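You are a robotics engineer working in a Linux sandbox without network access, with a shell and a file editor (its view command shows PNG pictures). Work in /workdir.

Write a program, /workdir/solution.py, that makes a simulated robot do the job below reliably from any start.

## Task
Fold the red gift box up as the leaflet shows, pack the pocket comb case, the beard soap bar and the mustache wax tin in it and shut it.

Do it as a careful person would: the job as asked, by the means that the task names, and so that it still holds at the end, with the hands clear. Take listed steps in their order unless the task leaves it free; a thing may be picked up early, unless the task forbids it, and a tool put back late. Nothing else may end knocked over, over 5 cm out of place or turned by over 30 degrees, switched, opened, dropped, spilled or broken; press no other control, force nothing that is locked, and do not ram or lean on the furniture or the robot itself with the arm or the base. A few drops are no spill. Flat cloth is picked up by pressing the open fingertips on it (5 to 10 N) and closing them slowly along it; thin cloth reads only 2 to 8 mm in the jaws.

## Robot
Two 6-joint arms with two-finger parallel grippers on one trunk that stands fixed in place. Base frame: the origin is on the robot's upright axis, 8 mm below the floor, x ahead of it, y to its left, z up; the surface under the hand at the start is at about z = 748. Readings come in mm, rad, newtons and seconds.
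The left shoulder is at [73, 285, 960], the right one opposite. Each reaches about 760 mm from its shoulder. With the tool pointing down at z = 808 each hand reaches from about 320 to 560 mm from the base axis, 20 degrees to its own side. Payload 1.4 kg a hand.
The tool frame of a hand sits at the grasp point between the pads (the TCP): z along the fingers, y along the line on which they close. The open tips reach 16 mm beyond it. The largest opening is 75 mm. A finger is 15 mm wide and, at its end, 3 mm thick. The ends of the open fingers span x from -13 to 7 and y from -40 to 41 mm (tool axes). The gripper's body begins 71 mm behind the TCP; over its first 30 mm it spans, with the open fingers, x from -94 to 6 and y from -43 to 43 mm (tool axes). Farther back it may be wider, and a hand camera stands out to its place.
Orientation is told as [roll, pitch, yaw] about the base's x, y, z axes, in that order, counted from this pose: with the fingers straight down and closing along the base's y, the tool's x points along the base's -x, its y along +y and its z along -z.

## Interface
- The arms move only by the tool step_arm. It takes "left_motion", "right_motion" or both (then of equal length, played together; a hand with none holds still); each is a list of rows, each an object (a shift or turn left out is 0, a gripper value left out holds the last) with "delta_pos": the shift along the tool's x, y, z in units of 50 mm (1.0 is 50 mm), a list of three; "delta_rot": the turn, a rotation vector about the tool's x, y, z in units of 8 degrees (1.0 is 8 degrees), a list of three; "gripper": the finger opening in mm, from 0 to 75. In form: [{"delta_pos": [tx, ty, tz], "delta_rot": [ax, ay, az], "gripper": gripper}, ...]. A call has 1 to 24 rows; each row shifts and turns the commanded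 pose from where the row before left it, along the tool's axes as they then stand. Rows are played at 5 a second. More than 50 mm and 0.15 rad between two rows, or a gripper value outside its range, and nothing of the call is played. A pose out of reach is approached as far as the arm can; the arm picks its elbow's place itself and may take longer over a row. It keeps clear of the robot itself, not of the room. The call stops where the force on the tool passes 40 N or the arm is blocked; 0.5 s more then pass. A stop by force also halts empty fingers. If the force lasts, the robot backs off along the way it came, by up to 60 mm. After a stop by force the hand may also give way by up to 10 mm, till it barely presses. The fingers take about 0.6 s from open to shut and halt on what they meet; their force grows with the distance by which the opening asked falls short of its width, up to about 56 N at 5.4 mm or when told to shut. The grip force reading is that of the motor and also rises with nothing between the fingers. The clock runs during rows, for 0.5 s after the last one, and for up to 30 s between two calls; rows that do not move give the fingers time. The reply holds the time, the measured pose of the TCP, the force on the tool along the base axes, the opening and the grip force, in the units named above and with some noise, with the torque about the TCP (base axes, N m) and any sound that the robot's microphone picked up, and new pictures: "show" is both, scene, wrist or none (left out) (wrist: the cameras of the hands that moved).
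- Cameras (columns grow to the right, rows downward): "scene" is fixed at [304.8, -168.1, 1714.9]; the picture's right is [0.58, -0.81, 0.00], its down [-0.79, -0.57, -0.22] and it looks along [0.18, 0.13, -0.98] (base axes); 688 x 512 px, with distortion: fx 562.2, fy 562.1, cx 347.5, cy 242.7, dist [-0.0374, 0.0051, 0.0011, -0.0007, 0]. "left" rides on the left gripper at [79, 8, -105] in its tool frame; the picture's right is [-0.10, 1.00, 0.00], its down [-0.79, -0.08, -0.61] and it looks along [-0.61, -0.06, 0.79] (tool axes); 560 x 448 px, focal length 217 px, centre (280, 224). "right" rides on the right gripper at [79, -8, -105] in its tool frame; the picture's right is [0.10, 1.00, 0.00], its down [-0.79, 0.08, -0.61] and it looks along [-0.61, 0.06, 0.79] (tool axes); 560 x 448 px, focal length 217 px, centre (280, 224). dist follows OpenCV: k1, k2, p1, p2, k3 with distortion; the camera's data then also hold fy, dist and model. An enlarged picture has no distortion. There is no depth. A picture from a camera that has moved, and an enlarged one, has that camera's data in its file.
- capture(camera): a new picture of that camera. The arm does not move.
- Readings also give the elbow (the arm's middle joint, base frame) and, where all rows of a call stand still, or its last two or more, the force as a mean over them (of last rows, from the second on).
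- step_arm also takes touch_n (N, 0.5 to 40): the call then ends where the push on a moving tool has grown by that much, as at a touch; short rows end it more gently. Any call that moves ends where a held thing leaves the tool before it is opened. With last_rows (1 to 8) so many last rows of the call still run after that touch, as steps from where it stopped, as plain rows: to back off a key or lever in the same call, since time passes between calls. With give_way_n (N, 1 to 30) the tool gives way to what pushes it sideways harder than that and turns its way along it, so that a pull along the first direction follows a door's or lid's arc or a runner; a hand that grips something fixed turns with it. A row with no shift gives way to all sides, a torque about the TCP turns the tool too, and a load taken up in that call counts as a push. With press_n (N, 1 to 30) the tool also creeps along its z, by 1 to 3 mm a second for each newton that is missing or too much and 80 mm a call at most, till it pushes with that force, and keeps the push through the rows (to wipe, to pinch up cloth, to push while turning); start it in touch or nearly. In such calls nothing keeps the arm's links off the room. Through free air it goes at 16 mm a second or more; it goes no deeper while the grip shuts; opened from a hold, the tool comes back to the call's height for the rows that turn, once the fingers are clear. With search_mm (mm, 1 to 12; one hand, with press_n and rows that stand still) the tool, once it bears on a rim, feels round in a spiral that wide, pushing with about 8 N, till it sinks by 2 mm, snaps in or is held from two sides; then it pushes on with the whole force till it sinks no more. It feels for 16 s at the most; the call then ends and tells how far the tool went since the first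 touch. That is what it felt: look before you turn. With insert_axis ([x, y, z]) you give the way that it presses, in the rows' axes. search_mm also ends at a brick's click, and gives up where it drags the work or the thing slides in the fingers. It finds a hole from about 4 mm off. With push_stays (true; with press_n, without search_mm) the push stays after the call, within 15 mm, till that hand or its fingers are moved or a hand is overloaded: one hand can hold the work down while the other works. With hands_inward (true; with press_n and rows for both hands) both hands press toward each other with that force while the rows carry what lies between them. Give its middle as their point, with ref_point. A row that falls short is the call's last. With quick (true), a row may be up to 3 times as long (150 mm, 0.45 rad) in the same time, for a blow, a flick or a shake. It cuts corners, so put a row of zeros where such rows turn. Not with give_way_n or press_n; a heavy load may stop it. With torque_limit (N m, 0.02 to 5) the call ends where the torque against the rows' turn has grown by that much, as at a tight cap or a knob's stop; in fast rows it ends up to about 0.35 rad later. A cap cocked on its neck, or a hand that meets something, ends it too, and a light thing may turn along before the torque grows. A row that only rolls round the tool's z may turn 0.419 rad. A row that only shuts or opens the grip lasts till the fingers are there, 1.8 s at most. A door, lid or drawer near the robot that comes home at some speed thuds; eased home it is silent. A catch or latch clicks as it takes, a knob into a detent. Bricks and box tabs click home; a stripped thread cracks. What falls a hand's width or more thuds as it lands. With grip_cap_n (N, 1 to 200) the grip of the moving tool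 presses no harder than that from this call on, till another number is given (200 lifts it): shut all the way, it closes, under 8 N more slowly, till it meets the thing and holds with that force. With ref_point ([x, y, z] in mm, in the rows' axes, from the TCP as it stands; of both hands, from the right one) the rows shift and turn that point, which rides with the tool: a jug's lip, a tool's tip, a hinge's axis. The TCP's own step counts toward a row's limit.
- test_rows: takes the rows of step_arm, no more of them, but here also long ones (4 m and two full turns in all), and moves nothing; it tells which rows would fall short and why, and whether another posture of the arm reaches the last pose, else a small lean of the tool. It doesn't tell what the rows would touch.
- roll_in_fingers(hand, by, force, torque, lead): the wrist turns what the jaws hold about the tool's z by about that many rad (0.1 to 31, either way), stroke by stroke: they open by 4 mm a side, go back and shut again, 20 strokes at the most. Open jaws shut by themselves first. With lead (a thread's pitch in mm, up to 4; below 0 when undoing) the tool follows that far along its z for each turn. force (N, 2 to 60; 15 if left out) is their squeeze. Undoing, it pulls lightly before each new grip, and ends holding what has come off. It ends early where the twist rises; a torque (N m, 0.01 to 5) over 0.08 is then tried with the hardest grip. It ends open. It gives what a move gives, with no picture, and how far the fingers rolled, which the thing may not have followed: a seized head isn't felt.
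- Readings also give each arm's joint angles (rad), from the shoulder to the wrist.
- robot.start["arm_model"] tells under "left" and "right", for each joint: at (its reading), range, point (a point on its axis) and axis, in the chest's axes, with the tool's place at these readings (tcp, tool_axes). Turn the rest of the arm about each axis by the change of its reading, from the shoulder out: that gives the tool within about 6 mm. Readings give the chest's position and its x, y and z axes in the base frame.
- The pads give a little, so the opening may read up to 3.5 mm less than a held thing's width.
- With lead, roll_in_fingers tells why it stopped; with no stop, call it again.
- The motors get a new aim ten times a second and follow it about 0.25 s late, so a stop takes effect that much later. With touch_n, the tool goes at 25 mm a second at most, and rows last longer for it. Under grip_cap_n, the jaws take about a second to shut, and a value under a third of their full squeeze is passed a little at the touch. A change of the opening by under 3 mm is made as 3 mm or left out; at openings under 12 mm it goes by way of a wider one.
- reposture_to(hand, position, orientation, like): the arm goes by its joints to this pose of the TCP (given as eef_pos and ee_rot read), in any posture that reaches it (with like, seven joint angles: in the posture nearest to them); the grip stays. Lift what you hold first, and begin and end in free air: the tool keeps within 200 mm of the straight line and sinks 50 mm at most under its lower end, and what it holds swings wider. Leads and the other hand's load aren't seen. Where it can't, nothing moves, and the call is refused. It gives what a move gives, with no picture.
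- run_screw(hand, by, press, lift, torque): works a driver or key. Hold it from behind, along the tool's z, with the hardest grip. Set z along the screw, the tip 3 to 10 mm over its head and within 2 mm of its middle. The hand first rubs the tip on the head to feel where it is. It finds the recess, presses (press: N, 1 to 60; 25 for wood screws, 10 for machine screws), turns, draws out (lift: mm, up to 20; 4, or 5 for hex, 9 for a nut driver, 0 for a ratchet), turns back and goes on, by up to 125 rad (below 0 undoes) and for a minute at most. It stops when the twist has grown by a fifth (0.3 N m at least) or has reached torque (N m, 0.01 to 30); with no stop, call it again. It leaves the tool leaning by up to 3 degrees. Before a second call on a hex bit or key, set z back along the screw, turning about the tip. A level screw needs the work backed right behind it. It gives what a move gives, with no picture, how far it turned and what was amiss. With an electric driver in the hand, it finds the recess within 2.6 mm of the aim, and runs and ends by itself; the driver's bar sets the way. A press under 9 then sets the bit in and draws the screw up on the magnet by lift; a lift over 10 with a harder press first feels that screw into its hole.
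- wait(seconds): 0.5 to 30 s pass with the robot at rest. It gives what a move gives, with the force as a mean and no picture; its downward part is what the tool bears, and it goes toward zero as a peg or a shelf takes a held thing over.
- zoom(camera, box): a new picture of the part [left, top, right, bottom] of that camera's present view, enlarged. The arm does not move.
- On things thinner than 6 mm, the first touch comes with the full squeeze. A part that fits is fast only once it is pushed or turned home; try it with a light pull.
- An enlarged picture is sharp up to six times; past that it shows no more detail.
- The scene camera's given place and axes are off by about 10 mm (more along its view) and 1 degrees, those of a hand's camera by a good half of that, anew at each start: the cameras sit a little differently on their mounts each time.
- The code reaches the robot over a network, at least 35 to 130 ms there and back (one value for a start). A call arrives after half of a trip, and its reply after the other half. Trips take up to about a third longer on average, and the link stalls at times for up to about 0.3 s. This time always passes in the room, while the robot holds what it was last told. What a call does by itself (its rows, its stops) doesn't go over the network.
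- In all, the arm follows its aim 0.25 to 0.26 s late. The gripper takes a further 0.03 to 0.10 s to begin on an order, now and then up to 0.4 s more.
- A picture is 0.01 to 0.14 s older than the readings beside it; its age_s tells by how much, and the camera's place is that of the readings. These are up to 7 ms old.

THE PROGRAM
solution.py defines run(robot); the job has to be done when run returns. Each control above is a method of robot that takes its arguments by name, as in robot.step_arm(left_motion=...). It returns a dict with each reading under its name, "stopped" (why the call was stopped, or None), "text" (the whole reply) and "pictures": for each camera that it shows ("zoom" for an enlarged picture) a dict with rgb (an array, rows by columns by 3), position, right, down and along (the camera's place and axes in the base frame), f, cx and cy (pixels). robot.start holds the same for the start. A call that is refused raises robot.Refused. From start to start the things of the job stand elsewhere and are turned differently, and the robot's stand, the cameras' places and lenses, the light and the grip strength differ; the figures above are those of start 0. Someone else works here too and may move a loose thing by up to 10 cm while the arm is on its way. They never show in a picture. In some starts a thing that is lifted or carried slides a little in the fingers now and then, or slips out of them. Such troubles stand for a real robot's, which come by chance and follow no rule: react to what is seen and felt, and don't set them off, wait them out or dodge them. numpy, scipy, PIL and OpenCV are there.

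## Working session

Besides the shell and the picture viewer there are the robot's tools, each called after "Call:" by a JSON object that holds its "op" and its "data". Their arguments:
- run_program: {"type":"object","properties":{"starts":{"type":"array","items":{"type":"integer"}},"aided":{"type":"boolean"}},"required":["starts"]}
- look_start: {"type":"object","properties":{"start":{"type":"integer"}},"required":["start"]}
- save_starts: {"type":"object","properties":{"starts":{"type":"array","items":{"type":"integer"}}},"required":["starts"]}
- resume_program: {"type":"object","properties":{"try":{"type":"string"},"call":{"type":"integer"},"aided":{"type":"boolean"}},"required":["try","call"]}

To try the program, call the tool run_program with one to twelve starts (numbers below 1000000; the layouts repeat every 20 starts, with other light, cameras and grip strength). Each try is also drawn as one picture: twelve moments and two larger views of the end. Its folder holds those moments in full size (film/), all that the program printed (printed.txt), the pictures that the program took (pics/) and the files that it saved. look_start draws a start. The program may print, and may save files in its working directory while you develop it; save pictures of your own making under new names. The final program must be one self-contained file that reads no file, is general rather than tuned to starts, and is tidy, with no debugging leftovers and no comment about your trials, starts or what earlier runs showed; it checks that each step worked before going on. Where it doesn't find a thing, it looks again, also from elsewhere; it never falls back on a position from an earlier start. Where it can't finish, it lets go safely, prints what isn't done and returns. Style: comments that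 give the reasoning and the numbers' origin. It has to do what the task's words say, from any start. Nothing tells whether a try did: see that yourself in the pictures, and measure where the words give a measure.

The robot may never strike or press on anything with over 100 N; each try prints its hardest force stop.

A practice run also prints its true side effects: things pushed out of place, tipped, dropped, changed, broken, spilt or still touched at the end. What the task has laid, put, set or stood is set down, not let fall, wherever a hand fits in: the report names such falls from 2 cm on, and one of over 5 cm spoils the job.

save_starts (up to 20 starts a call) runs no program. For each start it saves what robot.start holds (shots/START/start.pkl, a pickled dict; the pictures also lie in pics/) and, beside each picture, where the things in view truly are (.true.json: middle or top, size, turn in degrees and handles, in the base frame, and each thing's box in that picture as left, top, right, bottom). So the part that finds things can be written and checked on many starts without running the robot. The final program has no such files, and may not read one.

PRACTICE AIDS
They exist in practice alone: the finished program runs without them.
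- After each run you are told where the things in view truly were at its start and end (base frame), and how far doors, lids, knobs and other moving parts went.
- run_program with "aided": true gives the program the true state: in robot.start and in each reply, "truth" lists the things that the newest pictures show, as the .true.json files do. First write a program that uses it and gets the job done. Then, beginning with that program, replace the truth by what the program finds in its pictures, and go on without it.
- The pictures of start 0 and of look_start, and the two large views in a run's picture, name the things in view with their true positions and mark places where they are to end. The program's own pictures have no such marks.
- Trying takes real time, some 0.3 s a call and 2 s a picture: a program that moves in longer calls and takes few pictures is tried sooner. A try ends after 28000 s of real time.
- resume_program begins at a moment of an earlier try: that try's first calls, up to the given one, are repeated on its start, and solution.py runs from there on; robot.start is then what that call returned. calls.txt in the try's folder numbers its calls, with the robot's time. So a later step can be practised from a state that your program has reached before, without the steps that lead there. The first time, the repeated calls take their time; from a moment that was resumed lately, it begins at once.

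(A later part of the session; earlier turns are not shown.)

```bash
cd /workdir/dev; cat kin.py arm.py x.py box.py
```

```text
import numpy as np
from scipy.spatial.transform import Rotation as Rot

def rotv(v): return Rot.from_rotvec(v).as_matrix()
def logr(R): return Rot.from_matrix(R).as_rotvec()
def pose(R=None, p=(0, 0, 0)):
    T = np.eye(4)
    if R is not None: T[:3, :3] = R
    T[:3, 3] = p
    return T
def unit(v):
    v = np.asarray(v, float); return v / np.linalg.norm(v)
DOWN = np.diag([-1., 1., -1.])
def read_pose(r, h):
    return pose(Rot.from_euler('xyz', r[h + '_ee_rot']).as_matrix() @ DOWN, r[h + '_eef_pos'])
def tool(z, x=None, y=None):
    z = unit(z)
    if x is not None:
        x = unit(np.asarray(x, float) - z * np.dot(x, z)); y = np.cross(z, x)
    else:
        y = unit(np.asarray(y, float) - z * np.dot(y, z)); x = np.cross(y, z)
    return np.c_[x, y, z]
REAL = [0, 1, 3, 4, 5, 6]
class Chain:
    def __init__(s, m, chest=(0, 0, 960)):
        c = np.array(chest, float)
        s.q0 = np.array(m['at'])[REAL]; s.lim = np.array(m['range'])[REAL]
        s.pt = np.array(m['point'])[REAL] + c
        s.ax = np.array([unit(a) for a in np.array(m['axis'])[REAL]])
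        u, _, vt = np.linalg.svd(np.array(m['tool_axes']).T)
        s.T0 = pose(u @ vt, np.array(m['tcp']) + c)
    def fk(s, q, jac=False):
        T = np.eye(4); A = []; P = []
        for a, p, d in zip(s.ax, s.pt, np.asarray(q) - s.q0):
            A.append(T[:3, :3] @ a); P.append(T[:3, :3] @ p + T[:3, 3])
            R = rotv(a * d); T = T @ pose(R, p - R @ p)
        T = T @ s.T0
        if not jac: return T
        A = np.array(A); P = np.array(P)
        return T, np.vstack([np.cross(A, T[:3, 3] - P).T, A.T]), P
    def ik(s, T, q):
        q = np.array(q, float); W = np.array([1, 1, 1, 200, 200, 200.])
        for _ in range(60):
            C, J, _ = s.fk(q, True)
            e = np.r_[T[:3, 3] - C[:3, 3], logr(T[:3, :3] @ C[:3, :3].T)] * W
            if np.linalg.norm(e) < 0.02: break
            J = J * W[:, None]
            d = np.linalg.solve(J.T @ J + 25 * np.eye(6), J.T @ e)
            q = np.clip(q + d * min(1, 0.4 / np.abs(d).max()), s.lim[:, 0], s.lim[:, 1])
        return q, np.linalg.norm(e)
def between(A, B, t):
    return pose(A[:3, :3] @ rotv(t * logr(A[:3, :3].T @ B[:3, :3])), A[:3, 3] + t * (B[:3, 3] - A[:3, 3]))
def row(A, B, g=None):
    D = np.linalg.inv(A) @ B
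    r = {'delta_pos': (D[:3, 3] / 50).tolist(), 'delta_rot': (logr(D[:3, :3]) / np.radians(8)).tolist()}
    if g is not None: r['gripper'] = float(g)
    return r
import re
HANDS=('left','right')
TIP=pose(None,(-1,0,15.5))
SAG=np.radians([0,.05,.14,.4,.45,0]); PLAY=np.radians([.18,.06,.04,.04,.04,.02]); HANG=np.radians([0,0,0,.1,.12,.15])
LAG=np.radians([.2,.8,.6,.42,.4,.38])
def app(T,X): return np.asarray(X,float)@T[:3,:3].T+T[:3,3]
KP=np.array([80,80,80,10,10,10.])
class Unreachable(Exception): pass
class Arm:
    def __init__(s,h,r):
        s.h=h; s.ch=Chain(r['arm_model'][h],(0,0,960)); s.aim=read_pose(r,h)
        s.off=np.zeros(6); s.base=np.eye(4); s.way=np.zeros(6); s.fr=np.c_[np.zeros(6),np.zeros(6),LAG]; s.cov=np.tile(np.diag(np.radians([.5,.05,.12])**2),(6,1,1)); s.read(r); s.g0=s.grav(s.q); s.goal=s.q.copy(); s.g=75; s.force=np.zeros(3); s.sent=75
    def read(s,r):
        s.q=s.ch.ik(read_pose(r,s.h),np.array(r[s.h+'_joint angles'])[REAL])[0]; s.F=np.array(r[s.h+'_wrist_force']); s.width=r[s.h+'_gripper_width']
    def grav(s,q):
        T,J,P=s.ch.fk(q,True); A=J[3:].T; tau=np.zeros(6)
        for k,c,m in [(1,(P[1]+P[2])/2,1.47),(2,(P[2]+P[3])/2,0.98),(3,(P[3]+P[4])/2,0.47),(4,(P[4]+P[5])/2,0.4),(5,app(T,[-40,0,-90.]),0.6)]:
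            tau[:k+1]+=(A[:k+1]*np.cross(c-P[:k+1],[0,0,-9.81e-3*m])).sum(1)
        return tau
    def dq(s,q,way):
        g=s.grav(q); return s.off+SAG*g+HANG*np.tanh(g/.05)-PLAY*way
    def feat(s,q): return np.c_[np.ones(6),(s.grav(q)-s.g0)*[1,1,1,8,8,0],s.way]
    def learn(s,q0):
        f=s.feat(s.q); e=s.ch.ik(s.aim,s.q)[0]-s.q-(f*s.fr).sum(1)
        for j in range(6):
            if abs(s.q[j]-q0[j])>.012 and .9<abs(s.way[j])<1.1:
                P=s.cov[j]; P[0,0]+=np.radians(.05)**2; k=P@f[j]/(f[j]@P@f[j]+np.radians(.2)**2); s.fr[j]+=k*e[j]; P-=np.outer(k,f[j]@P)
    def tip(s,q=None):
        q=s.q if q is None else q
        return s.base@s.ch.fk(q+s.dq(q,s.way))@TIP
    def solve(s,T,q=None):
        q=s.goal if q is None else q
        lim=s.ch.lim; s.ch.lim=lim+s.off[:,None]+[.03,-.03]
        qt,e=s.ch.ik(np.linalg.inv(s.base)@T@np.linalg.inv(TIP),q+s.off); s.ch.lim=lim
        if e>1: raise Unreachable(f'{s.h} {e:.1f} {np.round(qt,2)} {np.round(T[:3,3])}')
        return qt-s.dq(qt-s.off,s.way)
    def line(s,pts,step=25,turn=.12):
        out=[];A,FA,gA=s.tip(s.goal),s.force,s.g;q=s.goal
        for p in pts:
            B,FB,gB=p if isinstance(p,tuple) else (p,np.zeros(3),None)
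            if gB is None: gB=gA
            n=max(1,int(np.ceil(max(np.linalg.norm(B[:3,3]-A[:3,3])/step,np.linalg.norm(logr(A[:3,:3].T@B[:3,:3]))/turn,np.linalg.norm(FB-FA)/3.01))))
            for i in range(n):
                t=(i+1)/n; q=s.solve(between(A,B,t),q); out.append((q,FA+t*(FB-FA),gA+t*(gB-gA)))
            A,FA,gA=B,FB,gB
        return out
    def give(s,q,F):
        T,J,_=s.ch.fk(q+s.off,True); F=s.base[:3,:3].T@F
        return J.T@np.r_[F,np.cross(15.5*T[:3,2],F)]/1000/KP
    def swing(s,T):
        q=s.solve(T,s.ch.q0*[1,1,1,1,1,0]); n=1
        while True:
            Q=[s.goal+(q-s.goal)*i/n for i in range(n+1)]; F=[s.ch.fk(a) for a in Q]
            if all(np.linalg.norm(a[:3,3]-b[:3,3])<38 and np.linalg.norm(logr(a[:3,:3].T@b[:3,:3]))<.115 for a,b in zip(F,F[1:])): return [(a,np.zeros(3),s.g) for a in Q[1:]]
            n+=1+n//3
class Rig:
    def __init__(s,robot):
        s.robot=robot; s.r=robot.start; s.arm={h:Arm(h,s.r) for h in HANDS}; s.calls=0
    def play(s,paths,grip={},free=(),**kw):
        n=max([len(p) for p in paths.values()]+[1])
        paths={h:list(paths.get(h,[])) or [(s.arm[h].goal,s.arm[h].force,s.arm[h].g)] for h in set(paths)|set(grip)}
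        q0={h:s.arm[h].q for h in HANDS}
        i=0
        while i<n:
            rows={}
            for h,p in paths.items():
                a=s.arm[h]; rows[h+'_motion']=R=[]
                for k in range(i,min(n,i+24)):
                    q,a.force,a.g=p[min(k,len(p)-1)]; a.g=grip.get(h,a.g); g=a.g if abs(a.g-a.sent)>=3 or (a.g!=a.sent and k>=len(p)-1) else None; a.sent=a.sent if g is None else g; d=q-a.goal; a.way=a.way+(np.sign(d)-a.way)*np.minimum(1,np.abs(d)/.004); a.goal=q
                    T=a.ch.fk(q+(a.feat(q)*a.fr).sum(1)+a.give(q,a.force))
                    T=between(a.aim,T,min(1,49/(np.linalg.norm(T[:3,3]-a.aim[:3,3])+1e-9),.147/(np.linalg.norm(logr(a.aim[:3,:3].T@T[:3,:3]))+1e-9)))
                    R.append(row(a.aim,T,g)); a.aim=T
            s.r=r=s.robot.step_arm(**rows,**kw); s.calls+=1
            for a in s.arm.values(): a.read(r)
            pickle.dump((s.calls,{h:(a.ch.ik(a.aim,a.q)[0]-a.q,a.ch.fk(a.q,True)[1].T@np.r_[a.F/1000,r[h+'_wrist_torque']],a.q,a.goal) for h,a in s.arm.items()},r.get('truth')),open('jl.pkl','ab'))
            ex=[l for l in r['text'].split('\n') if not l.startswith(('left_','right_','time','chest','left joints','right joints','truth','stops so')) and 'mean' not in l]
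            if ex: print('  !!',s.calls,ex)
            if r['stopped'] and 'held thing' in r['stopped']:
                for h,a in s.arm.items(): a.aim=read_pose(r,h); a.sent=a.width; paths.setdefault(h,[(a.goal,a.force,a.g)])
                i+=int(re.search(r'in row (\d+)',r['text'])[1]); n=max(n,i+1); continue
            if r['stopped'] or 'out of reach' in r['text']:
                for h in HANDS if r['stopped'] else paths:
                    a=s.arm[h]; a.aim=read_pose(r,h); a.goal=a.q.copy(); a.force=np.zeros(3); a.sent=-9
                return False
            i+=24
        for h in free:
            s.arm[h].learn(q0[h])
        return True
    def settle(s,hs,tol=1.,n=4):
        for _ in range(n):
            hs=[h for h in hs if np.linalg.norm(s.err(h))>tol]
            if not hs: break
            for h in hs:
                a=s.arm[h]; e=a.goal-a.q; sg=np.sign(e)
                a.way=np.where(np.abs(e)<np.radians([.1,.15,.15,.2,.2,.4]),a.way,np.where(a.way*sg>.5,a.way+.7*e/a.fr[:,2],.8*sg))
            s.play({h:[] for h in hs})
    def err(s,h):
        a=s.arm[h]; return a.tip()[:3,3]-a.tip(a.goal)[:3,3]
# experiment helpers
import pickle,cv2,builtins
def print(*a): builtins.print(*a,file=open('o.txt','a'))
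np.set_printoptions(suppress=True,precision=1,linewidth=200)
def ori(az,lean=0,to=0):
    """camera side toward az (deg, box frame); hand leans by lean toward azimuth to"""
    a,l,t=np.radians([az,lean,to])
    return rotv(l*np.array([-np.sin(t),np.cos(t),0]))@tool([0,0,-1],x=[np.cos(a),np.sin(a),0])
SH={'left':'L','right':'R','front':'f','back':'b','wall':'w','outer':'o','inner':'i','top':'t','ear':'e','lid':'l','wing':'g','tuck':'tk','flap':''}
class Halt(Exception): pass
class X(Rig):
    G=np.eye(4)
    def __init__(s,robot):
        Rig.__init__(s,robot); s.sc=s.r['pictures']['scene']; s.fix=np.eye(4); s.B=flat(385,0,740,-90); s.ang={}
    def log(s,cam,pic):
        a=s.arm.get(cam); T=s.fix@given(pic) if a is None else a.tip()@getattr(a,'mount',np.eye(4))
        pickle.dump(dict(call=s.calls,cam=cam,pic={**pic,'rgb':cv2.imencode('.png',pic['rgb'])[1]},T=T,B=s.B,G=s.G,ang=dict(s.ang),truth=s.r.get('truth'),q={h:(b.q,b.way) for h,b in s.arm.items()}),open('views.pkl','ab'))
    def P(s,p,R): return s.B@pose(R,p)
    def W(s,p,R,F=(0,0,0),g=None,off=(0,0,0)): return (s.B@at(p,R,off),s.B[:3,:3]@F,g)
    def wait(s,t,tag=None):
        s.r=s.robot.wait(seconds=t); s.calls+=1
        for a in s.arm.values(): a.read(s.r)
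        if tag: s.state(tag)
    def state(s,tag=''):
        o=[]
        for t in s.r.get('truth',[]):
            if t['name']=='red gift box': o.insert(0,'box%s y%d t%d'%(np.round(app(inv(s.B)@s.G,t['centre'])).astype(int),t['yaw'],t['tilt']))
        o+=[''.join(SH[w] for w in n.split())+'=%.0f'%v for n,v in angs(s).items() if abs(v)>1.9]
        Bi=np.linalg.inv(s.B)
        print(s.calls,tag,*['%s%s g%.0f F%s'%(h[0].upper(),(Bi@s.arm[h].tip())[:3,3],s.arm[h].width,np.round(Bi[:3,:3]@s.arm[h].F).astype(int)) for h in getattr(s,'hs',HANDS)],*o[:1],*sorted(o[1:]))
    def go(s,tag=None,step=25,turn=.12,free=False,grip={},swing=False,kw={},learn=False,**tg):
        s.hs=list(tg)
        paths={h:(s.arm[h].swing(T) if swing else s.arm[h].line(T if isinstance(T,list) else [T],step,turn)) for h,T in tg.items()}
        if not s.play(paths,grip,free=list(tg) if free or learn else (),**kw) and 'touch_n' not in kw: s.state('STOP'); s.snap('stop'); raise Halt
        if free: s.settle(list(tg))
        if tag is not None: s.state(tag)
    def snap(s,name,p=(0,30,30),w=130,hands=()):
        sc=s.sc;d=app(s.B,p)-sc['position']; z=d@sc['along']; u=sc['cx']+sc['f']*(d@sc['right'])/z; v=sc['cy']+sc['f']*(d@sc['down'])/z
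        if w:
            s.r=r={**s.r,**s.robot.zoom(camera='scene',box=[int(u-w),int(v-w*.75),int(u+w),int(v+w*.75)])}; s.calls+=1
            cv2.imwrite(f's{s.calls:03d}_{name}.png',r['pictures']['zoom']['rgb'][...,::-1])
        for h in hands:
            r=s.robot.capture(camera=h); s.calls+=1; cv2.imwrite(f's{s.calls:03d}_{name}_{h}.png',r['pictures'][h]['rgb'][::-1,::-1,::-1])
    def save(s,name):
        d=dict(s.__dict__); d.pop('robot'); d['arm']={h:{**a.__dict__,'ch':a.ch.__dict__} for h,a in s.arm.items()}; pickle.dump(d,open(name+'.pkl','wb')); print('saved',name,s.calls)
    @staticmethod
    def load(robot,f):
        s=X.__new__(X); s.__dict__=pickle.load(open(f,'rb')); s.robot=robot
        for h,d in list(s.arm.items()):
            a=Arm.__new__(Arm); a.__dict__=d; c=Chain.__new__(Chain); c.__dict__=d['ch']; a.ch=c; s.arm[h]=a
        return s
GEO=pickle.load(open('/workdir/dev/truthgeo.pkl','rb'))[0]
def trueB(x,gauge=False):
    X_=[];Y=[]
    for t in x.r['truth']:
        n=t['name'][13:]
        if t['name']=='red gift box': X_.append([0,0]);Y.append(t['centre'][:2]); yaw=t['yaw']; z=t['foot_top_z'][0]
        if n in ('front wall','back wall','left outer wall','right outer wall'): X_.append(GEO[n+':pivot']);Y.append(t['pivot'][:2])
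    X_=np.array(X_);Y=np.array(Y);a=X_-X_.mean(0);b=Y-Y.mean(0)
    an=np.arctan2((a[:,0]*b[:,1]-a[:,1]*b[:,0]).sum()+3000*np.sin(np.radians(yaw)),(a*b).sum()+3000*np.cos(np.radians(yaw)));R=rotv([0,0,an])
    T=pose(R,np.r_[Y.mean(0)-R[:2,:2]@X_.mean(0),z if gauge else x.B[2,3]-x.G[2,3]])
    if gauge: x.G=x.B@inv(T); print('gauge',x.B[:3,3]-T[:3,3],np.degrees(logr(x.G[:3,:3])))
    x.B=x.G@T

def at(p,R,off=(0,0,0)):
    return pose(R,np.asarray(p,float)-R@np.asarray(off,float))
def hz(x,h,name,y=0,w=50):
    k=1 if h=='left' else -1
    d=np.array([0,y,16.])-[79,8*k,-105]; z=d@[-.61,-.06*k,.79]; u=280+217*(d@[-.1*k,1,0])/z; v=224+217*(d@[-.79,-.08*k,-.61])/z
    r=x.robot.zoom(camera=h,box=[int(u-w),int(v-w*.75),int(u+w),int(v+w*.75)]); x.calls+=1
    cv2.imwrite(f's{x.calls:03d}_{name}.png',r['pictures']['zoom']['rgb'][::-1,::-1,::-1])
def rd(ax,deg): return rotv(unit(ax)*np.radians(deg))
def up(x):
    for a in x.arm.values(): a.force=np.zeros(3); a.g=a.sent=a.width
def angs(x):
    T={t['name'][13:]:t for t in x.r.get('truth',[]) if 'now' in t}; A={n:t['now'] for n,t in T.items()}
    def tilt(n):
        a=x.B[:3,:3].T@T[n]['axis']*(1 if 'left' in n else -1); return np.degrees(np.arctan2(a[2],a[1]))
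    for n in T:
        if 'back ear' in n: A.setdefault('back wall',tilt(n))
        if 'front ear' in n: A.setdefault('front wall',-tilt(n))
    for n in T:
        if 'wing' in n and 'back wall' in A: A.setdefault('lid',(tilt(n)+90)%360-90-A['back wall'])
    return A
def hzp(x,h,name,p,w=50):
    k=1 if h=='left' else -1
    d=app(inv(x.arm[h].tip()@inv(TIP))@x.B,p)-[79,8*k,-105]; z=d@[-.61,-.06*k,.79]; u=280+217*(d@[-.1*k,1,0])/z; v=224+217*(d@[-.79,-.08*k,-.61])/z
    u=np.clip(u,w,560-w); v=np.clip(v,w,448-w)
    r=x.robot.zoom(camera=h,box=[int(u-w),int(v-w*.75),int(u+w),int(v+w*.75)]); x.calls+=1
    cv2.imwrite(f's{x.calls:03d}_{name}.png',r['pictures']['zoom']['rgb'][::-1,::-1,::-1])
def rejoin(x,calls):
    x.r=x.robot.start; x.calls=calls
    for h,a in x.arm.items(): a.read(x.r); a.aim=read_pose(x.r,h); a.goal=a.q.copy(); a.force=np.zeros(3); a.sent=-9; a.g=a.width
def mirror(P): return [(-u,v) for u,v in P[::-1]]
def both(P): return P+mirror(P)
EAR=[(86,58),(133.5,58),(137.4,62),(137.4,96.3),(112.5,110.3),(86,112)]
PANELS={'base':(None,None,None,both([(88.3,-56),(88.3,56)])),
 'front':('base',(0,-56),(-1,0),[(0,-102.6),(7.6,-105.8),(10.8,-113.4),(86,-113.4),(86,-56),(-86,-56),(-86,-113.4),(-10.8,-113.4),(-7.6,-105.8)]),
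 'back':('base',(0,56),(1,0),both([(86,56),(86,114.3)])),
 'lid':('back',(0,114.3),(1,0),both([(80,114.3),(80,223.7)])),
 'tuck':('lid',(0,223.7),(1,0),both([(75.7,223.7),(75.7,253.5),(74.1,261.9),(69.2,269.2),(62.2,273.9),(53.8,275.6)]))}
for h,k in (('left',-1),('right',1)):
    for n,par,u,P in [('front ear','front',86,[(a,-b) for a,b in EAR[::-1]]),('back ear','back',86,EAR),
        ('outer','base',88.3,[(88.3,-56.7),(146.4,-56.7),(146.4,56.7),(88.3,56.7)]),
        ('top',h+' outer',146.4,[(146.4,-53.7),(151,-53.5),(151,53.5),(146.4,53.7)]),
        ('inner',h+' top',151,[(151,-53.5),(206.8,-50.7),(206.8,50.7),(151,53.5)]),
        ('wing','lid',80,[(80,116),(86.6,116.8),(95.9,120.9),(104.2,127.1),(113,136.6),(121.5,148.5),(129.5,162.1),(129.5,201),(80,218.6)])]:
        PANELS[h+' '+n]=(par,(k*u,0),(0,-k),P if k>0 else mirror(P))
def fold(ang):
    T={}
    for n,(par,p,a,_) in PANELS.items():
        if par is None: T[n]=np.eye(4); continue
        R=rotv(np.r_[a,0]*np.radians(ang.get(n,0))); p=np.r_[p,1.]
        T[n]=T[par]@pose(R,p-R@p)
    return T
```

```bash
cd /workdir/dev; cat prim.py; cat e5.py; cat mk.sh last.sh
```

```text
def O(lean,rock=0,yaw=0): return rd([0,0,1],yaw+1e-9)@rd([0,1,0],lean+1e-9)@rd([1,0,0],-rock+1e-9)@ori(270)
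def look(x):
    x.r={**x.r,**x.robot.capture(camera='scene')}; x.calls+=1; trueB(x)
def drag(x,goal,p0=(125,10),n=6):
    P=x.P; W=x.W; G=pose(rd([0,0,1],goal[2]),[goal[0],goal[1],x.B[2,3]])
    for k in range(n):
        D=np.linalg.inv(x.B)@G; d=D[:3,3]; an=np.degrees(logr(D[:3,:3])[2])
        if np.linalg.norm(d)<12 and abs(an)<4: break
        Rw={h:x.B[:3,:3].T@rd([0,0,1],-90)@R for h,R in zip(HANDS,(ori(200,20,190),ori(340,20,350)))}; p={'left':np.array([-p0[0],p0[1],4.]),'right':np.array([p0[0],p0[1],4.])}
        if k==0: x.go(swing=True,grip=dict(left=0,right=0),**{h:P(p[h]+[0,0,30],Rw[h]) for h in HANDS})
        x.go(free=True,**{h:P(p[h]+[0,0,6],Rw[h]) for h in HANDS})
        N=8
        pt=lambda h,t:rd([0,0,1],an*t+1e-9)@p[h]+t*d
        x.go('drag',step=10,**{h:[W(p[h],Rw[h],(0,0,-N))]*2+[W(pt(h,t),Rw[h],.5*N*unit(pt(h,t+.01)-pt(h,t))+[0,0,-N]) for t in (.05,.25,.5,.75,1,1,1)]+[W(pt(h,1),Rw[h],[0,0,-N]),W(pt(h,1)+[0,0,20],Rw[h])] for h in HANDS})
        look(x)
MY=np.diag([1,-1,1.])
def OE(nu,k,lean,rock=0,yaw=0):
    R=O(lean,rock,yaw); return rd([0,0,1],nu+1e-9)@(R if k>0 else MY@R@MY)
def hold(x,h,p,R,N=12,swing=False,g=0):
    a=x.arm[h]; T=np.linalg.inv(x.B)@a.tip(a.goal); p=np.r_[p,3.]
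    if a.force[2]<-1: x.go(**{h:[x.W(T[:3,3],T[:3,:3]),x.W(T[:3,3]+[0,0,25],T[:3,:3])]})
    x.go(swing=swing,grip={h:g},**{h:x.P(p+[0,0,25],R)}); x.go(free=True,**{h:x.P(p+[0,0,7],R)})
    x.go(step=4,**{h:[x.W(p,R,(0,0,-3))]*3+[x.W(p,R,(0,0,-N))]})
def pop(x,h,name,E,nu,k,L,N=6,ws=(8,18,28,38),g=50,lean=6,rock=-20,step=11,t=6,again=False):
    a=x.arm[h]; Z=rd([0,0,1],nu+1e-9); E=np.r_[E,0.]; off=(6*-np.sign(rock),-k*g/2,0); R=OE(nu,k,lean,rock,4*np.sign(rock)); D=4; o=[]; Bi=np.linalg.inv(x.B@pose(Z,E))
    h2=HANDS[h=='left']; b=x.arm[h2]; HT=b.tip(b.goal); F0=b.force.copy(); HF=lambda n:(HT,F0+x.B[:3,:3]@Z@[n*.7,0,0],None)
    Q=lambda u,z,F=(0,0,0),R=R:x.W(E+Z@[u,0,z],R,Z@F,g,off)
    def note(): o.extend([app(Bi@a.tip(),off)[::2],'%.0f'%angs(x).get(name,-9)])
    if not again: x.go(swing=True,grip={h:g},**{h:Q(8,40)[0]})
    x.go(free=True,kw=dict(show='wrist'),**{h:[Q(4,6)]})
    x.go(step=4,**{h:[Q(3,0,(0,0,-D))]*2+[Q(0,0,(-min(N,4)-.6*D,0,-D))]*2+[Q(0,0,(-N,0,-D))],h2:[HF(0)]*3+[HF(4)]*3+[HF(N)]}); note()
    pts=[]
    for w in ws:
        c,s=np.cos(np.radians(w)),np.sin(np.radians(w)); pts.append(Q(L*c-L,L*s,(-N*c,0,-N*s*.8)))
    x.go(step=step,**{h:pts}); note()
    x.wait(t,'held'); x.go(**{h:[Q(L*c-L,L*s*.8),Q(10,L*s*.7),Q(10,25)],h2:HF(0)}); note()
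    print(name,N,'|',*o)
_d=np.arange(0,74,3.); _S=np.array([(0,-6,6,0,3),(30,-33,7,1.2,10),(57,-57,7,2.5,21),(73,-90,7,3,29)])
FING=np.array([[np.interp(d,_S[:,0],_S[:,1])*(1-t)+7*t,np.interp(d,_S[:,0],_S[:,j]),-d] for d in _d for j in (3,4) for t in np.linspace(0,1,12)])
def hull(g=0,which=(1,-1)): return np.vstack([(FING+[0,g/2,0])*[1,s,1] for s in which])
def touch(x,name,p,R,gap=0,g=0,which=(1,-1),off=(0,0,0),side=-1):
    """tip pose (box frame) at blank point p of a panel, backed off along its normal till the fingers just touch its outer (side=-1) face"""
    T=fold(x.ang)[name]; Rp=T[:3,:3].T@R; H=(hull(g,which)-off)@Rp.T+np.r_[p,1.]; poly=np.array(PANELS[name][3],'f')
    ins=np.array([cv2.pointPolygonTest(poly,(float(a),float(b)),False)>=0 for a,b in H[:,:2]])
    d=(side*(H[ins,2]-1)).min()
    return at(app(T,np.r_[p,1+side*(1+gap-d)]),R,off)
MX=np.diag([-1,1,1.])
def mir(k,R): return R if k>0 else MX@R@MY
def lift(x,h,dz=30,d=(0,0)):
    a=x.arm[h]; T=np.linalg.inv(x.B)@a.tip(a.goal)
    x.go(**{h:[x.W(T[:3,3],T[:3,:3]),x.W(T[:3,3]+[*d,dz],T[:3,:3])]})
def raise_back(x):
    P=x.P; W=x.W; S=dict(show='both')
    def G(t,w=None,d=26,g=None):
        w=np.interp(t,[0,60],[38,15]) if w is None else w
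        x.ang={'back':t,'right wing':w}
        return (x.B@fold(x.ang)['right wing']@pose(rd([0,0,1],8)@O(90),[80+d,180,1]),np.zeros(3),g)
    x.go('out',right=[P([150,180,55],O(30,-5)),G(0,d=62,g=30)],free=True)
    x.go(step=8,right=[G(0,d=26)],free=True)
    x.go('grip',right=[G(0,d=26,g=0)]*6,kw=dict(grip_cap_n=12))
    x.go('t76',step=15,right=[G(t) for t in (10,20,30,40,50,60,68,76)],kw=S)
    x.wait(8)
    x.go('rel',step=15,right=[G(64,17),G(52,17),G(42,17),G(42,17,g=30),G(42,17),G(42,17,80)],kw=S); x.ang={'back':30,'right wing':28}
def over_back(x,top=156,N=7):
    W=x.W; S=dict(show='both')
    def A(t,u=None,f=0,r=None):
        x.ang.update({'back':min(150,max(30,t)),'lid':0}); c,s=np.cos(np.radians(t)),np.sin(np.radians(t))
        R=O(np.interp(t,[25,60,100,150],[72,70,55,40]),np.interp(t,[50,100,130],[-20,-5,0]) if r is None else np.interp(t,[80,130],[14,0])); r=r or np.interp(t,[85,125],[92,48])
        return W([u or np.interp(t,[28,90],[80,68]),56+r*c+4*s,r*s-4*c],R,f*np.array([0,-s,c]),0,(3,0,0))
    x.go(swing=True,right=A(30,180)[0],grip=dict(right=0)); x.go('in',right=A(30))
    x.go('t',step=12,right=[A(t,f=np.interp(t,[60,100,138,top],[0,1.5,2,N])) for t in np.linspace(35,top,15)],kw=S)
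    x.wait(10)
    x.go('rel',step=15,right=[A(t,r=48) for t in (145,130,115,100,85)]+[A(85,180,r=48)],kw=S); x.ang.update(back=92,lid=1)
def iron(x,w0=28,w1=-12):
    S=dict(show='both')
    def G(w,d=14,g=None,b=95,l=1):
        x.ang.update({'right wing':w,'back':b,'lid':l})
        return (x.B@fold(x.ang)['right wing']@pose(rd([0,0,1],40)@O(90),[80+d,160+.5*d,1]),np.zeros(3),g)
    x.go(swing=True,right=G(w0,90)[0],grip=dict(right=35)); x.go('on',right=[G(w0)],free=True)
    x.go('grip',right=[G(w0,g=0)]*6+[G(w,b=100) for w in np.linspace(w0,w1,5)],kw=dict(grip_cap_n=25,**S)); x.wait(5)
    x.go('off',right=[G(0,b=98),G(0,g=30),G(0),G(0,80)],kw=S)
def over_front(x,w0,top=156,N=7):
    P=x.P; W=x.W; S=dict(show='both'); R=OE(270,-1,15,-32)
    def Fw(t,f=0,d=0):
        x.ang['front']=t; c,s=np.cos(np.radians(t)),np.sin(np.radians(t)); l=np.radians(max(t,70))
        return W([62,-56-57.4*c+12*np.cos(l)-4*np.sin(l)-d,57.4*s-12*np.sin(l)-4*np.cos(l)],R,(0,f*s,f*c),0)
    x.go(right=[P([60,-130,50],R),Fw(w0,0,22),Fw(w0,0,10)],free=True,grip=dict(right=0))
    x.go('f',step=8,right=[Fw(t,np.interp(t,[138,top],[2.5,N])) for t in np.linspace(w0+2,top,13)],kw=S)
    x.wait(10)
    x.go('rel',step=10,right=[Fw(t) for t in (140,125,110,95,80)]+[W([80,-90,100],R)],kw=S); x.ang['front']=88
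EARK={'back':((265,55,355),(258,56,346),(244,58,333),(220,58,315)),'front':((349,44,330),(349,45,335),(352,45,336),(374,43,364))}
def ear(x,h,n,top=158,rest=6,t0=-22):
    k=1 if h=='right' else -1; P=x.P; S=dict(show='both'); sh=lambda T,d:pose(None,x.B[:3,:3]@d)@T
    s=1 if n=='back' else -1; name=f'{h} {n} ear'; x.ang[n]=92
    def E(t,gap=0,f=1,tt=None):
        tt=t if tt is None else tt
        x.ang[name]=t; T=touch(x,name,(k*(86+np.interp(tt,[0,158],[39,44])),s*(56+np.interp(tt,[0,158],[12,9]))),mir(k,ori(*[np.interp(t,[-22,40,95,158],c) for c in zip(*EARK[n])])),gap)
        return (x.B@T,x.B[:3,:3]@fold(x.ang)[name][:3,2]*f*(gap==0),0)
    T=E(t0,9)[0]
    x.go(swing=True,grip={h:0},**{h:sh(T,[45*k,0,20])})
    x.go('at',free=True,**{h:[sh(T,[30*k,0,0]),T]})
    x.go(n+'mid',step=10,kw=S,**{h:[E(u) for u in np.linspace(t0,90,7)[1:]]})
    x.go(n+'top',step=10,kw=S,**{h:[E(u) for u in np.linspace(90,top,5)[1:]]})
    x.wait(rest,'held'); e=.65*top-5
    pts=[E(u,np.interp(u,[e,top],[2,0]),0,top) for u in np.linspace(top,e,5)[1:]]+[E(e,12,0,top)]
    x.go('rel',step=10,kw=S,**{h:pts+[sh(pts[-1][0],[60*k,0,20])]}); x.ang[name]=92
def fear(x,h,top=156,rest=6,t0=-22):
    k=1 if h=='right' else -1; S=dict(show='both'); sh=lambda T,d:pose(None,x.B[:3,:3]@d)@T
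    name=f'{h} front ear'; x.ang['front']=92
    def E(t,gap=0,f=1,two=True):
        x.ang[name]=t; az=np.interp(t,[40,90],[352,360])
        R=mir(k,ori(az,44,az+np.interp(t,[100,125],[0,3])) if two else ori(np.interp(t,[40,95],[349,354]),45,np.interp(t,[-22,95],[330,340])))
        T=touch(x,name,(k*(86+np.interp(t,[0,158],[40,43])),-56-12),R,gap,which=(-k,))
        g=0 if not two else 50 if t<100 else min(50,T[1,3]+57+np.interp(t,[100,130],[5,0]))
        return (x.B@T@pose(None,(0,k*g/2,0)),x.B[:3,:3]@fold(x.ang)[name][:3,2]*f*(gap==0)*np.interp(t,[100,140],[1,.3]),g)
    T=E(t0,9,two=False)[0]
    x.go(swing=True,grip={h:0},**{h:sh(T,[45*k,0,25])})
    x.go('at',free=True,step=12,**{h:[sh(T,[30*k,0,3]),T]})
    x.go('one',step=10,kw=S,**{h:[E(u,two=False) for u in np.linspace(t0,95,7)[1:]]})
    x.go('re',step=10,kw=S,**{h:[E(u,3,0,False) for u in (75,55)]+[E(42,8,0,False),E(42,8),E(42,8),E(42,8)]})
    x.go('mid',step=10,kw=S,**{h:[E(u) for u in (60,80,100)]})
    x.go('top',step=4,kw=S,**{h:[E(u) for u in np.linspace(100,top,7)[1:]]})
    x.wait(rest,'held'); e=.65*top-5
    pts=[E(u,np.interp(u,[e,top],[2,0]),0) for u in np.linspace(top,e,5)[1:]]+[E(e,12)]
    x.go('rel',step=6,kw=S,**{h:pts+[sh(pts[-1][0],[60*k,0,20])]}); x.ang[name]=92
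def side(x,h,rock=-33,v0=-5,d=44,pops=True):
    k=1 if h=='right' else -1; P=x.P; S=dict(show='both'); nu=0 if k>0 else 180; M=np.array([k,1,1.])
    if pops:
        pop(x,h,h+' inner wall',(k*206.8,-15),nu,k,58,ws=(10,20,40),rock=-32)
        pop(x,h,h+' inner wall',(k*206.8,-15),nu,k,58,N=4,ws=(20,40,60,80),again=True,rock=-32); x.save('b')
    def pts(ph,ps):
        x.ang.update({h+' outer':ph,h+' top':ps/2,h+' inner':ps/2}); T=fold(x.ang)
        return T[h+' inner'],T[h+' outer']
    def push(ph,ps,f=1.5,back=0,g=70):
        I,_=pts(ph,ps); lam=np.interp(ph+ps,[32,100,190],[8,25,36]); R=mir(k,O(lam,rock))
        if ph+ps<80: p=app(I,[k*206.8,v0,0]); off=(0,g/2+5,-(56-d))
        else: p=app(I,[k*(151+d),v0,-3]); off=(0,g/2+1.5,-1)
        off=np.array(off)*[1,k,1]
        return x.W(p+[k*back,0,0],R,I[:3,2]*f*(back==0),g,off)
    def pinch(ps,sq=0):
        I,Ow=pts(88,ps); a=app(I,[k*(151+d),v0,-3]); b=app(Ow,[k*(88.3+16),v0,-3]); e=(b-a)*M
        return x.W((a+b)/2,mir(k,O(np.degrees(np.arctan2(-e[2],e[0])) if ps<160 else (180-ps)/2,rock)),(-k*1.,0,0),max(0,np.linalg.norm(e)-4-sq),(0,0,-1))
    x.go('near',free=True,grip={h:70},**{h:[pose(None,(0,0,25))@push(0,32,back=20)[0],push(0,32,back=10)]})
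    for seg in ([(0,32),(0,45),(0,60),(8,70),(20,70),(35,70),(50,70)],[(65,70),(78,70),(87,70)],[(88,85),(88,100)]):
        x.go('p%d'%seg[-1][0],step=8,kw=S,**{h:[push(*a) for a in seg]})
    x.snap('up',(86*k,0,30),80)
    for seg in ((100,110,120,130),(140,150,160),(170,180)):
        x.go('q%d'%seg[-1],step=4,turn=.05,kw={**S,'grip_cap_n':200},**{h:[pinch(a) for a in seg]})
    sh=lambda p,dz:(pose(None,(0,0,dz))@p[0],*p[1:])
    x.go('sq',kw={**S,'grip_cap_n':15},**{h:[pinch(180,20)]*6}); hz(x,HANDS[k<0],'z',w=70)
    x.go('press',step=4,kw=S,**{h:[sh(pinch(180,20),-15)]*3})
    x.go('press2',step=4,kw={**S,'grip_cap_n':40},**{h:[sh(pinch(180,20),-30)]*3}); hz(x,HANDS[k<0],'z',w=70)
    x.go(**{h:[pinch(180,20)]*2})
    x.go('open',kw=S,**{h:[pinch(180,-25)]*4+[(pose(None,(0,0,70))@pinch(180)[0],np.zeros(3),None)]}); x.snap('end',(86*k,0,30),80,hands=HANDS)
def side2(x,h,rock=-33,v0=-5,d0=13,G=19,first=True):
    k=1 if h=='right' else -1; S=dict(show='both')
    def panel(o,t,i):
        x.ang.update({h+' outer':o,h+' top':t,h+' inner':i}); return fold(x.ang)[h+' inner']
    def push(o,t,i,d,g,f=1.,back=0):
        I=panel(o,t,i); R=mir(k,O(np.interp(o+t+i,[32,100,140],[8,25,35]),rock))
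        if d>40 and o+t+i<80: p=app(I,[k*206.8,v0,0]); off=(0,g/2+5,-(56-d))
        else: p=app(I,[k*(151+d),v0,-2]); off=(0,g/2+1.5,-1)
        return x.W(p+[k*back,0,0],R,I[:3,2]*f*(back==0),g,np.array(off)*[1,k,1])
    def die(u,z,lam,g,F=(0,0)): return x.W([k*u,v0,z],mir(k,O(lam,rock)),(k*F[0],0,F[1]),g,(0,k*g/2,0))
    if first:
        x.go('near',free=True,grip={h:70},**{h:[pose(None,(0,0,25))@push(0,8,24,44,70,back=20)[0],push(0,8,24,44,70,back=10)]})
        x.go('up',step=8,kw=S,**{h:[push(*a,44,70,1.5) for a in [(0,8,24),(0,12,33),(0,15,45),(8,18,52),(20,18,52),(35,18,52),(50,18,52),(65,18,52),(78,18,52),(87,18,52)]]})
        x.wait(5)
        x.go('rel',step=10,kw=S,**{h:[push(75,14,42,44,70,0),push(60,10,32,44,70,0),push(50,8,28,44,70,back=8),push(48,8,31,d0,G,back=6)]},free=True); x.save('b')
    x.go(free=True,**{h:[push(48,8,31,d0,G,back=8)]})
    M=np.array([k,1,1.])
    def pinch(t,i,d,r,F=(-.5,0),sq=0,o=89):
        I=panel(o,t,i); a=app(I,[k*(151+d),v0,0]); b=app(fold(x.ang)[h+' outer'],[k*(88.3+r),v0,0]); e=(b-a)*M
        return x.W((a+b)/2,mir(k,O(np.degrees(np.arctan2(-e[2],e[0])) if t+i<160 else (180-t-i)/4,rock)),(k*F[0],0,F[1]),np.clip(np.linalg.norm(e)-sq,0,75))
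    x.go('up2',step=6,kw=S,**{h:[push(o,*[np.interp(o,[48,90],c) for c in ((8,14),(31,40))],d0,G,.5) for o in (48,60,70,80,87)]})
    for seg in ([(30,45,12,54,(-.3,-1.5)),(60,45,13,50,(0,-2.5))]+[(95,45,14,44,(0,-2))]*3,[(90,50,30,30,(-.3,-1)),(90,50,47,17,(-.5,-.5))]):
        x.go('q',step=3,turn=.05,kw={**S,'grip_cap_n':200},**{h:[pinch(*a) for a in seg]})
    x.save('b')
    latch(x,h,rock,v0)
def latch(x,h,rock=-33,v0=-5,lam=-4):
    k=1 if h=='right' else -1; S=dict(show='both')
    def jaw(z,lam,g,F=(0,0),sq=0): return x.W([k*89.5,v0,z],mir(k,O(lam,rock)),(k*F[0],0,F[1]),g-sq,(0,-k*g/2,0))
    x.go('f',step=3,turn=.05,kw=S,**{h:[jaw(16,0,30),jaw(15,lam,25)]})
    for g in (20,15,10): x.go('f',step=2,turn=.05,kw={**S,'grip_cap_n':18},**{h:[jaw(15,lam,g)]*3})
    x.go('sq',kw={**S,'grip_cap_n':18},**{h:[jaw(15,lam,6,sq=6)]*4+[jaw(15,0,6,sq=6)]*2})
    x.go('c2',kw={**S,'grip_cap_n':3},**{h:[jaw(15,0,6,sq=6)]*5})
    for z in (12,9,6): x.go('dn',kw=S,**{h:[jaw(z,0,6,(0,-3),6)]*4})
    x.go('open',kw=S,**{h:[jaw(12,0,6,sq=6)]+[jaw(12,0,6,sq=-14)]*4}); x.go('up',**{h:[jaw(85,0,6,sq=-14)]})
def run(robot):
    x=X.load(robot,'/workdir/runs/069_start2/b.pkl'); hold(x,'left',(-48,-7),ori(171,28,198),12); look(x)
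    latch(x,'right'); x.save('a')
cd /workdir/dev; cat kin.py arm.py x.py box.py see.py prim.py e5.py > ../solution.py; python3 dry.py "$@" 2>&1 | grep -v '^  File\|^    \|^Trace'
d=$(ls -d /workdir/runs/* | tail -1); echo $d; cat $d/o.txt; ls $d/s*.png >/dev/null 2>&1 && G=0.7 python3 /workdir/dev/mont.py ${1:-4} ${2:-400} $d/s*.png
```

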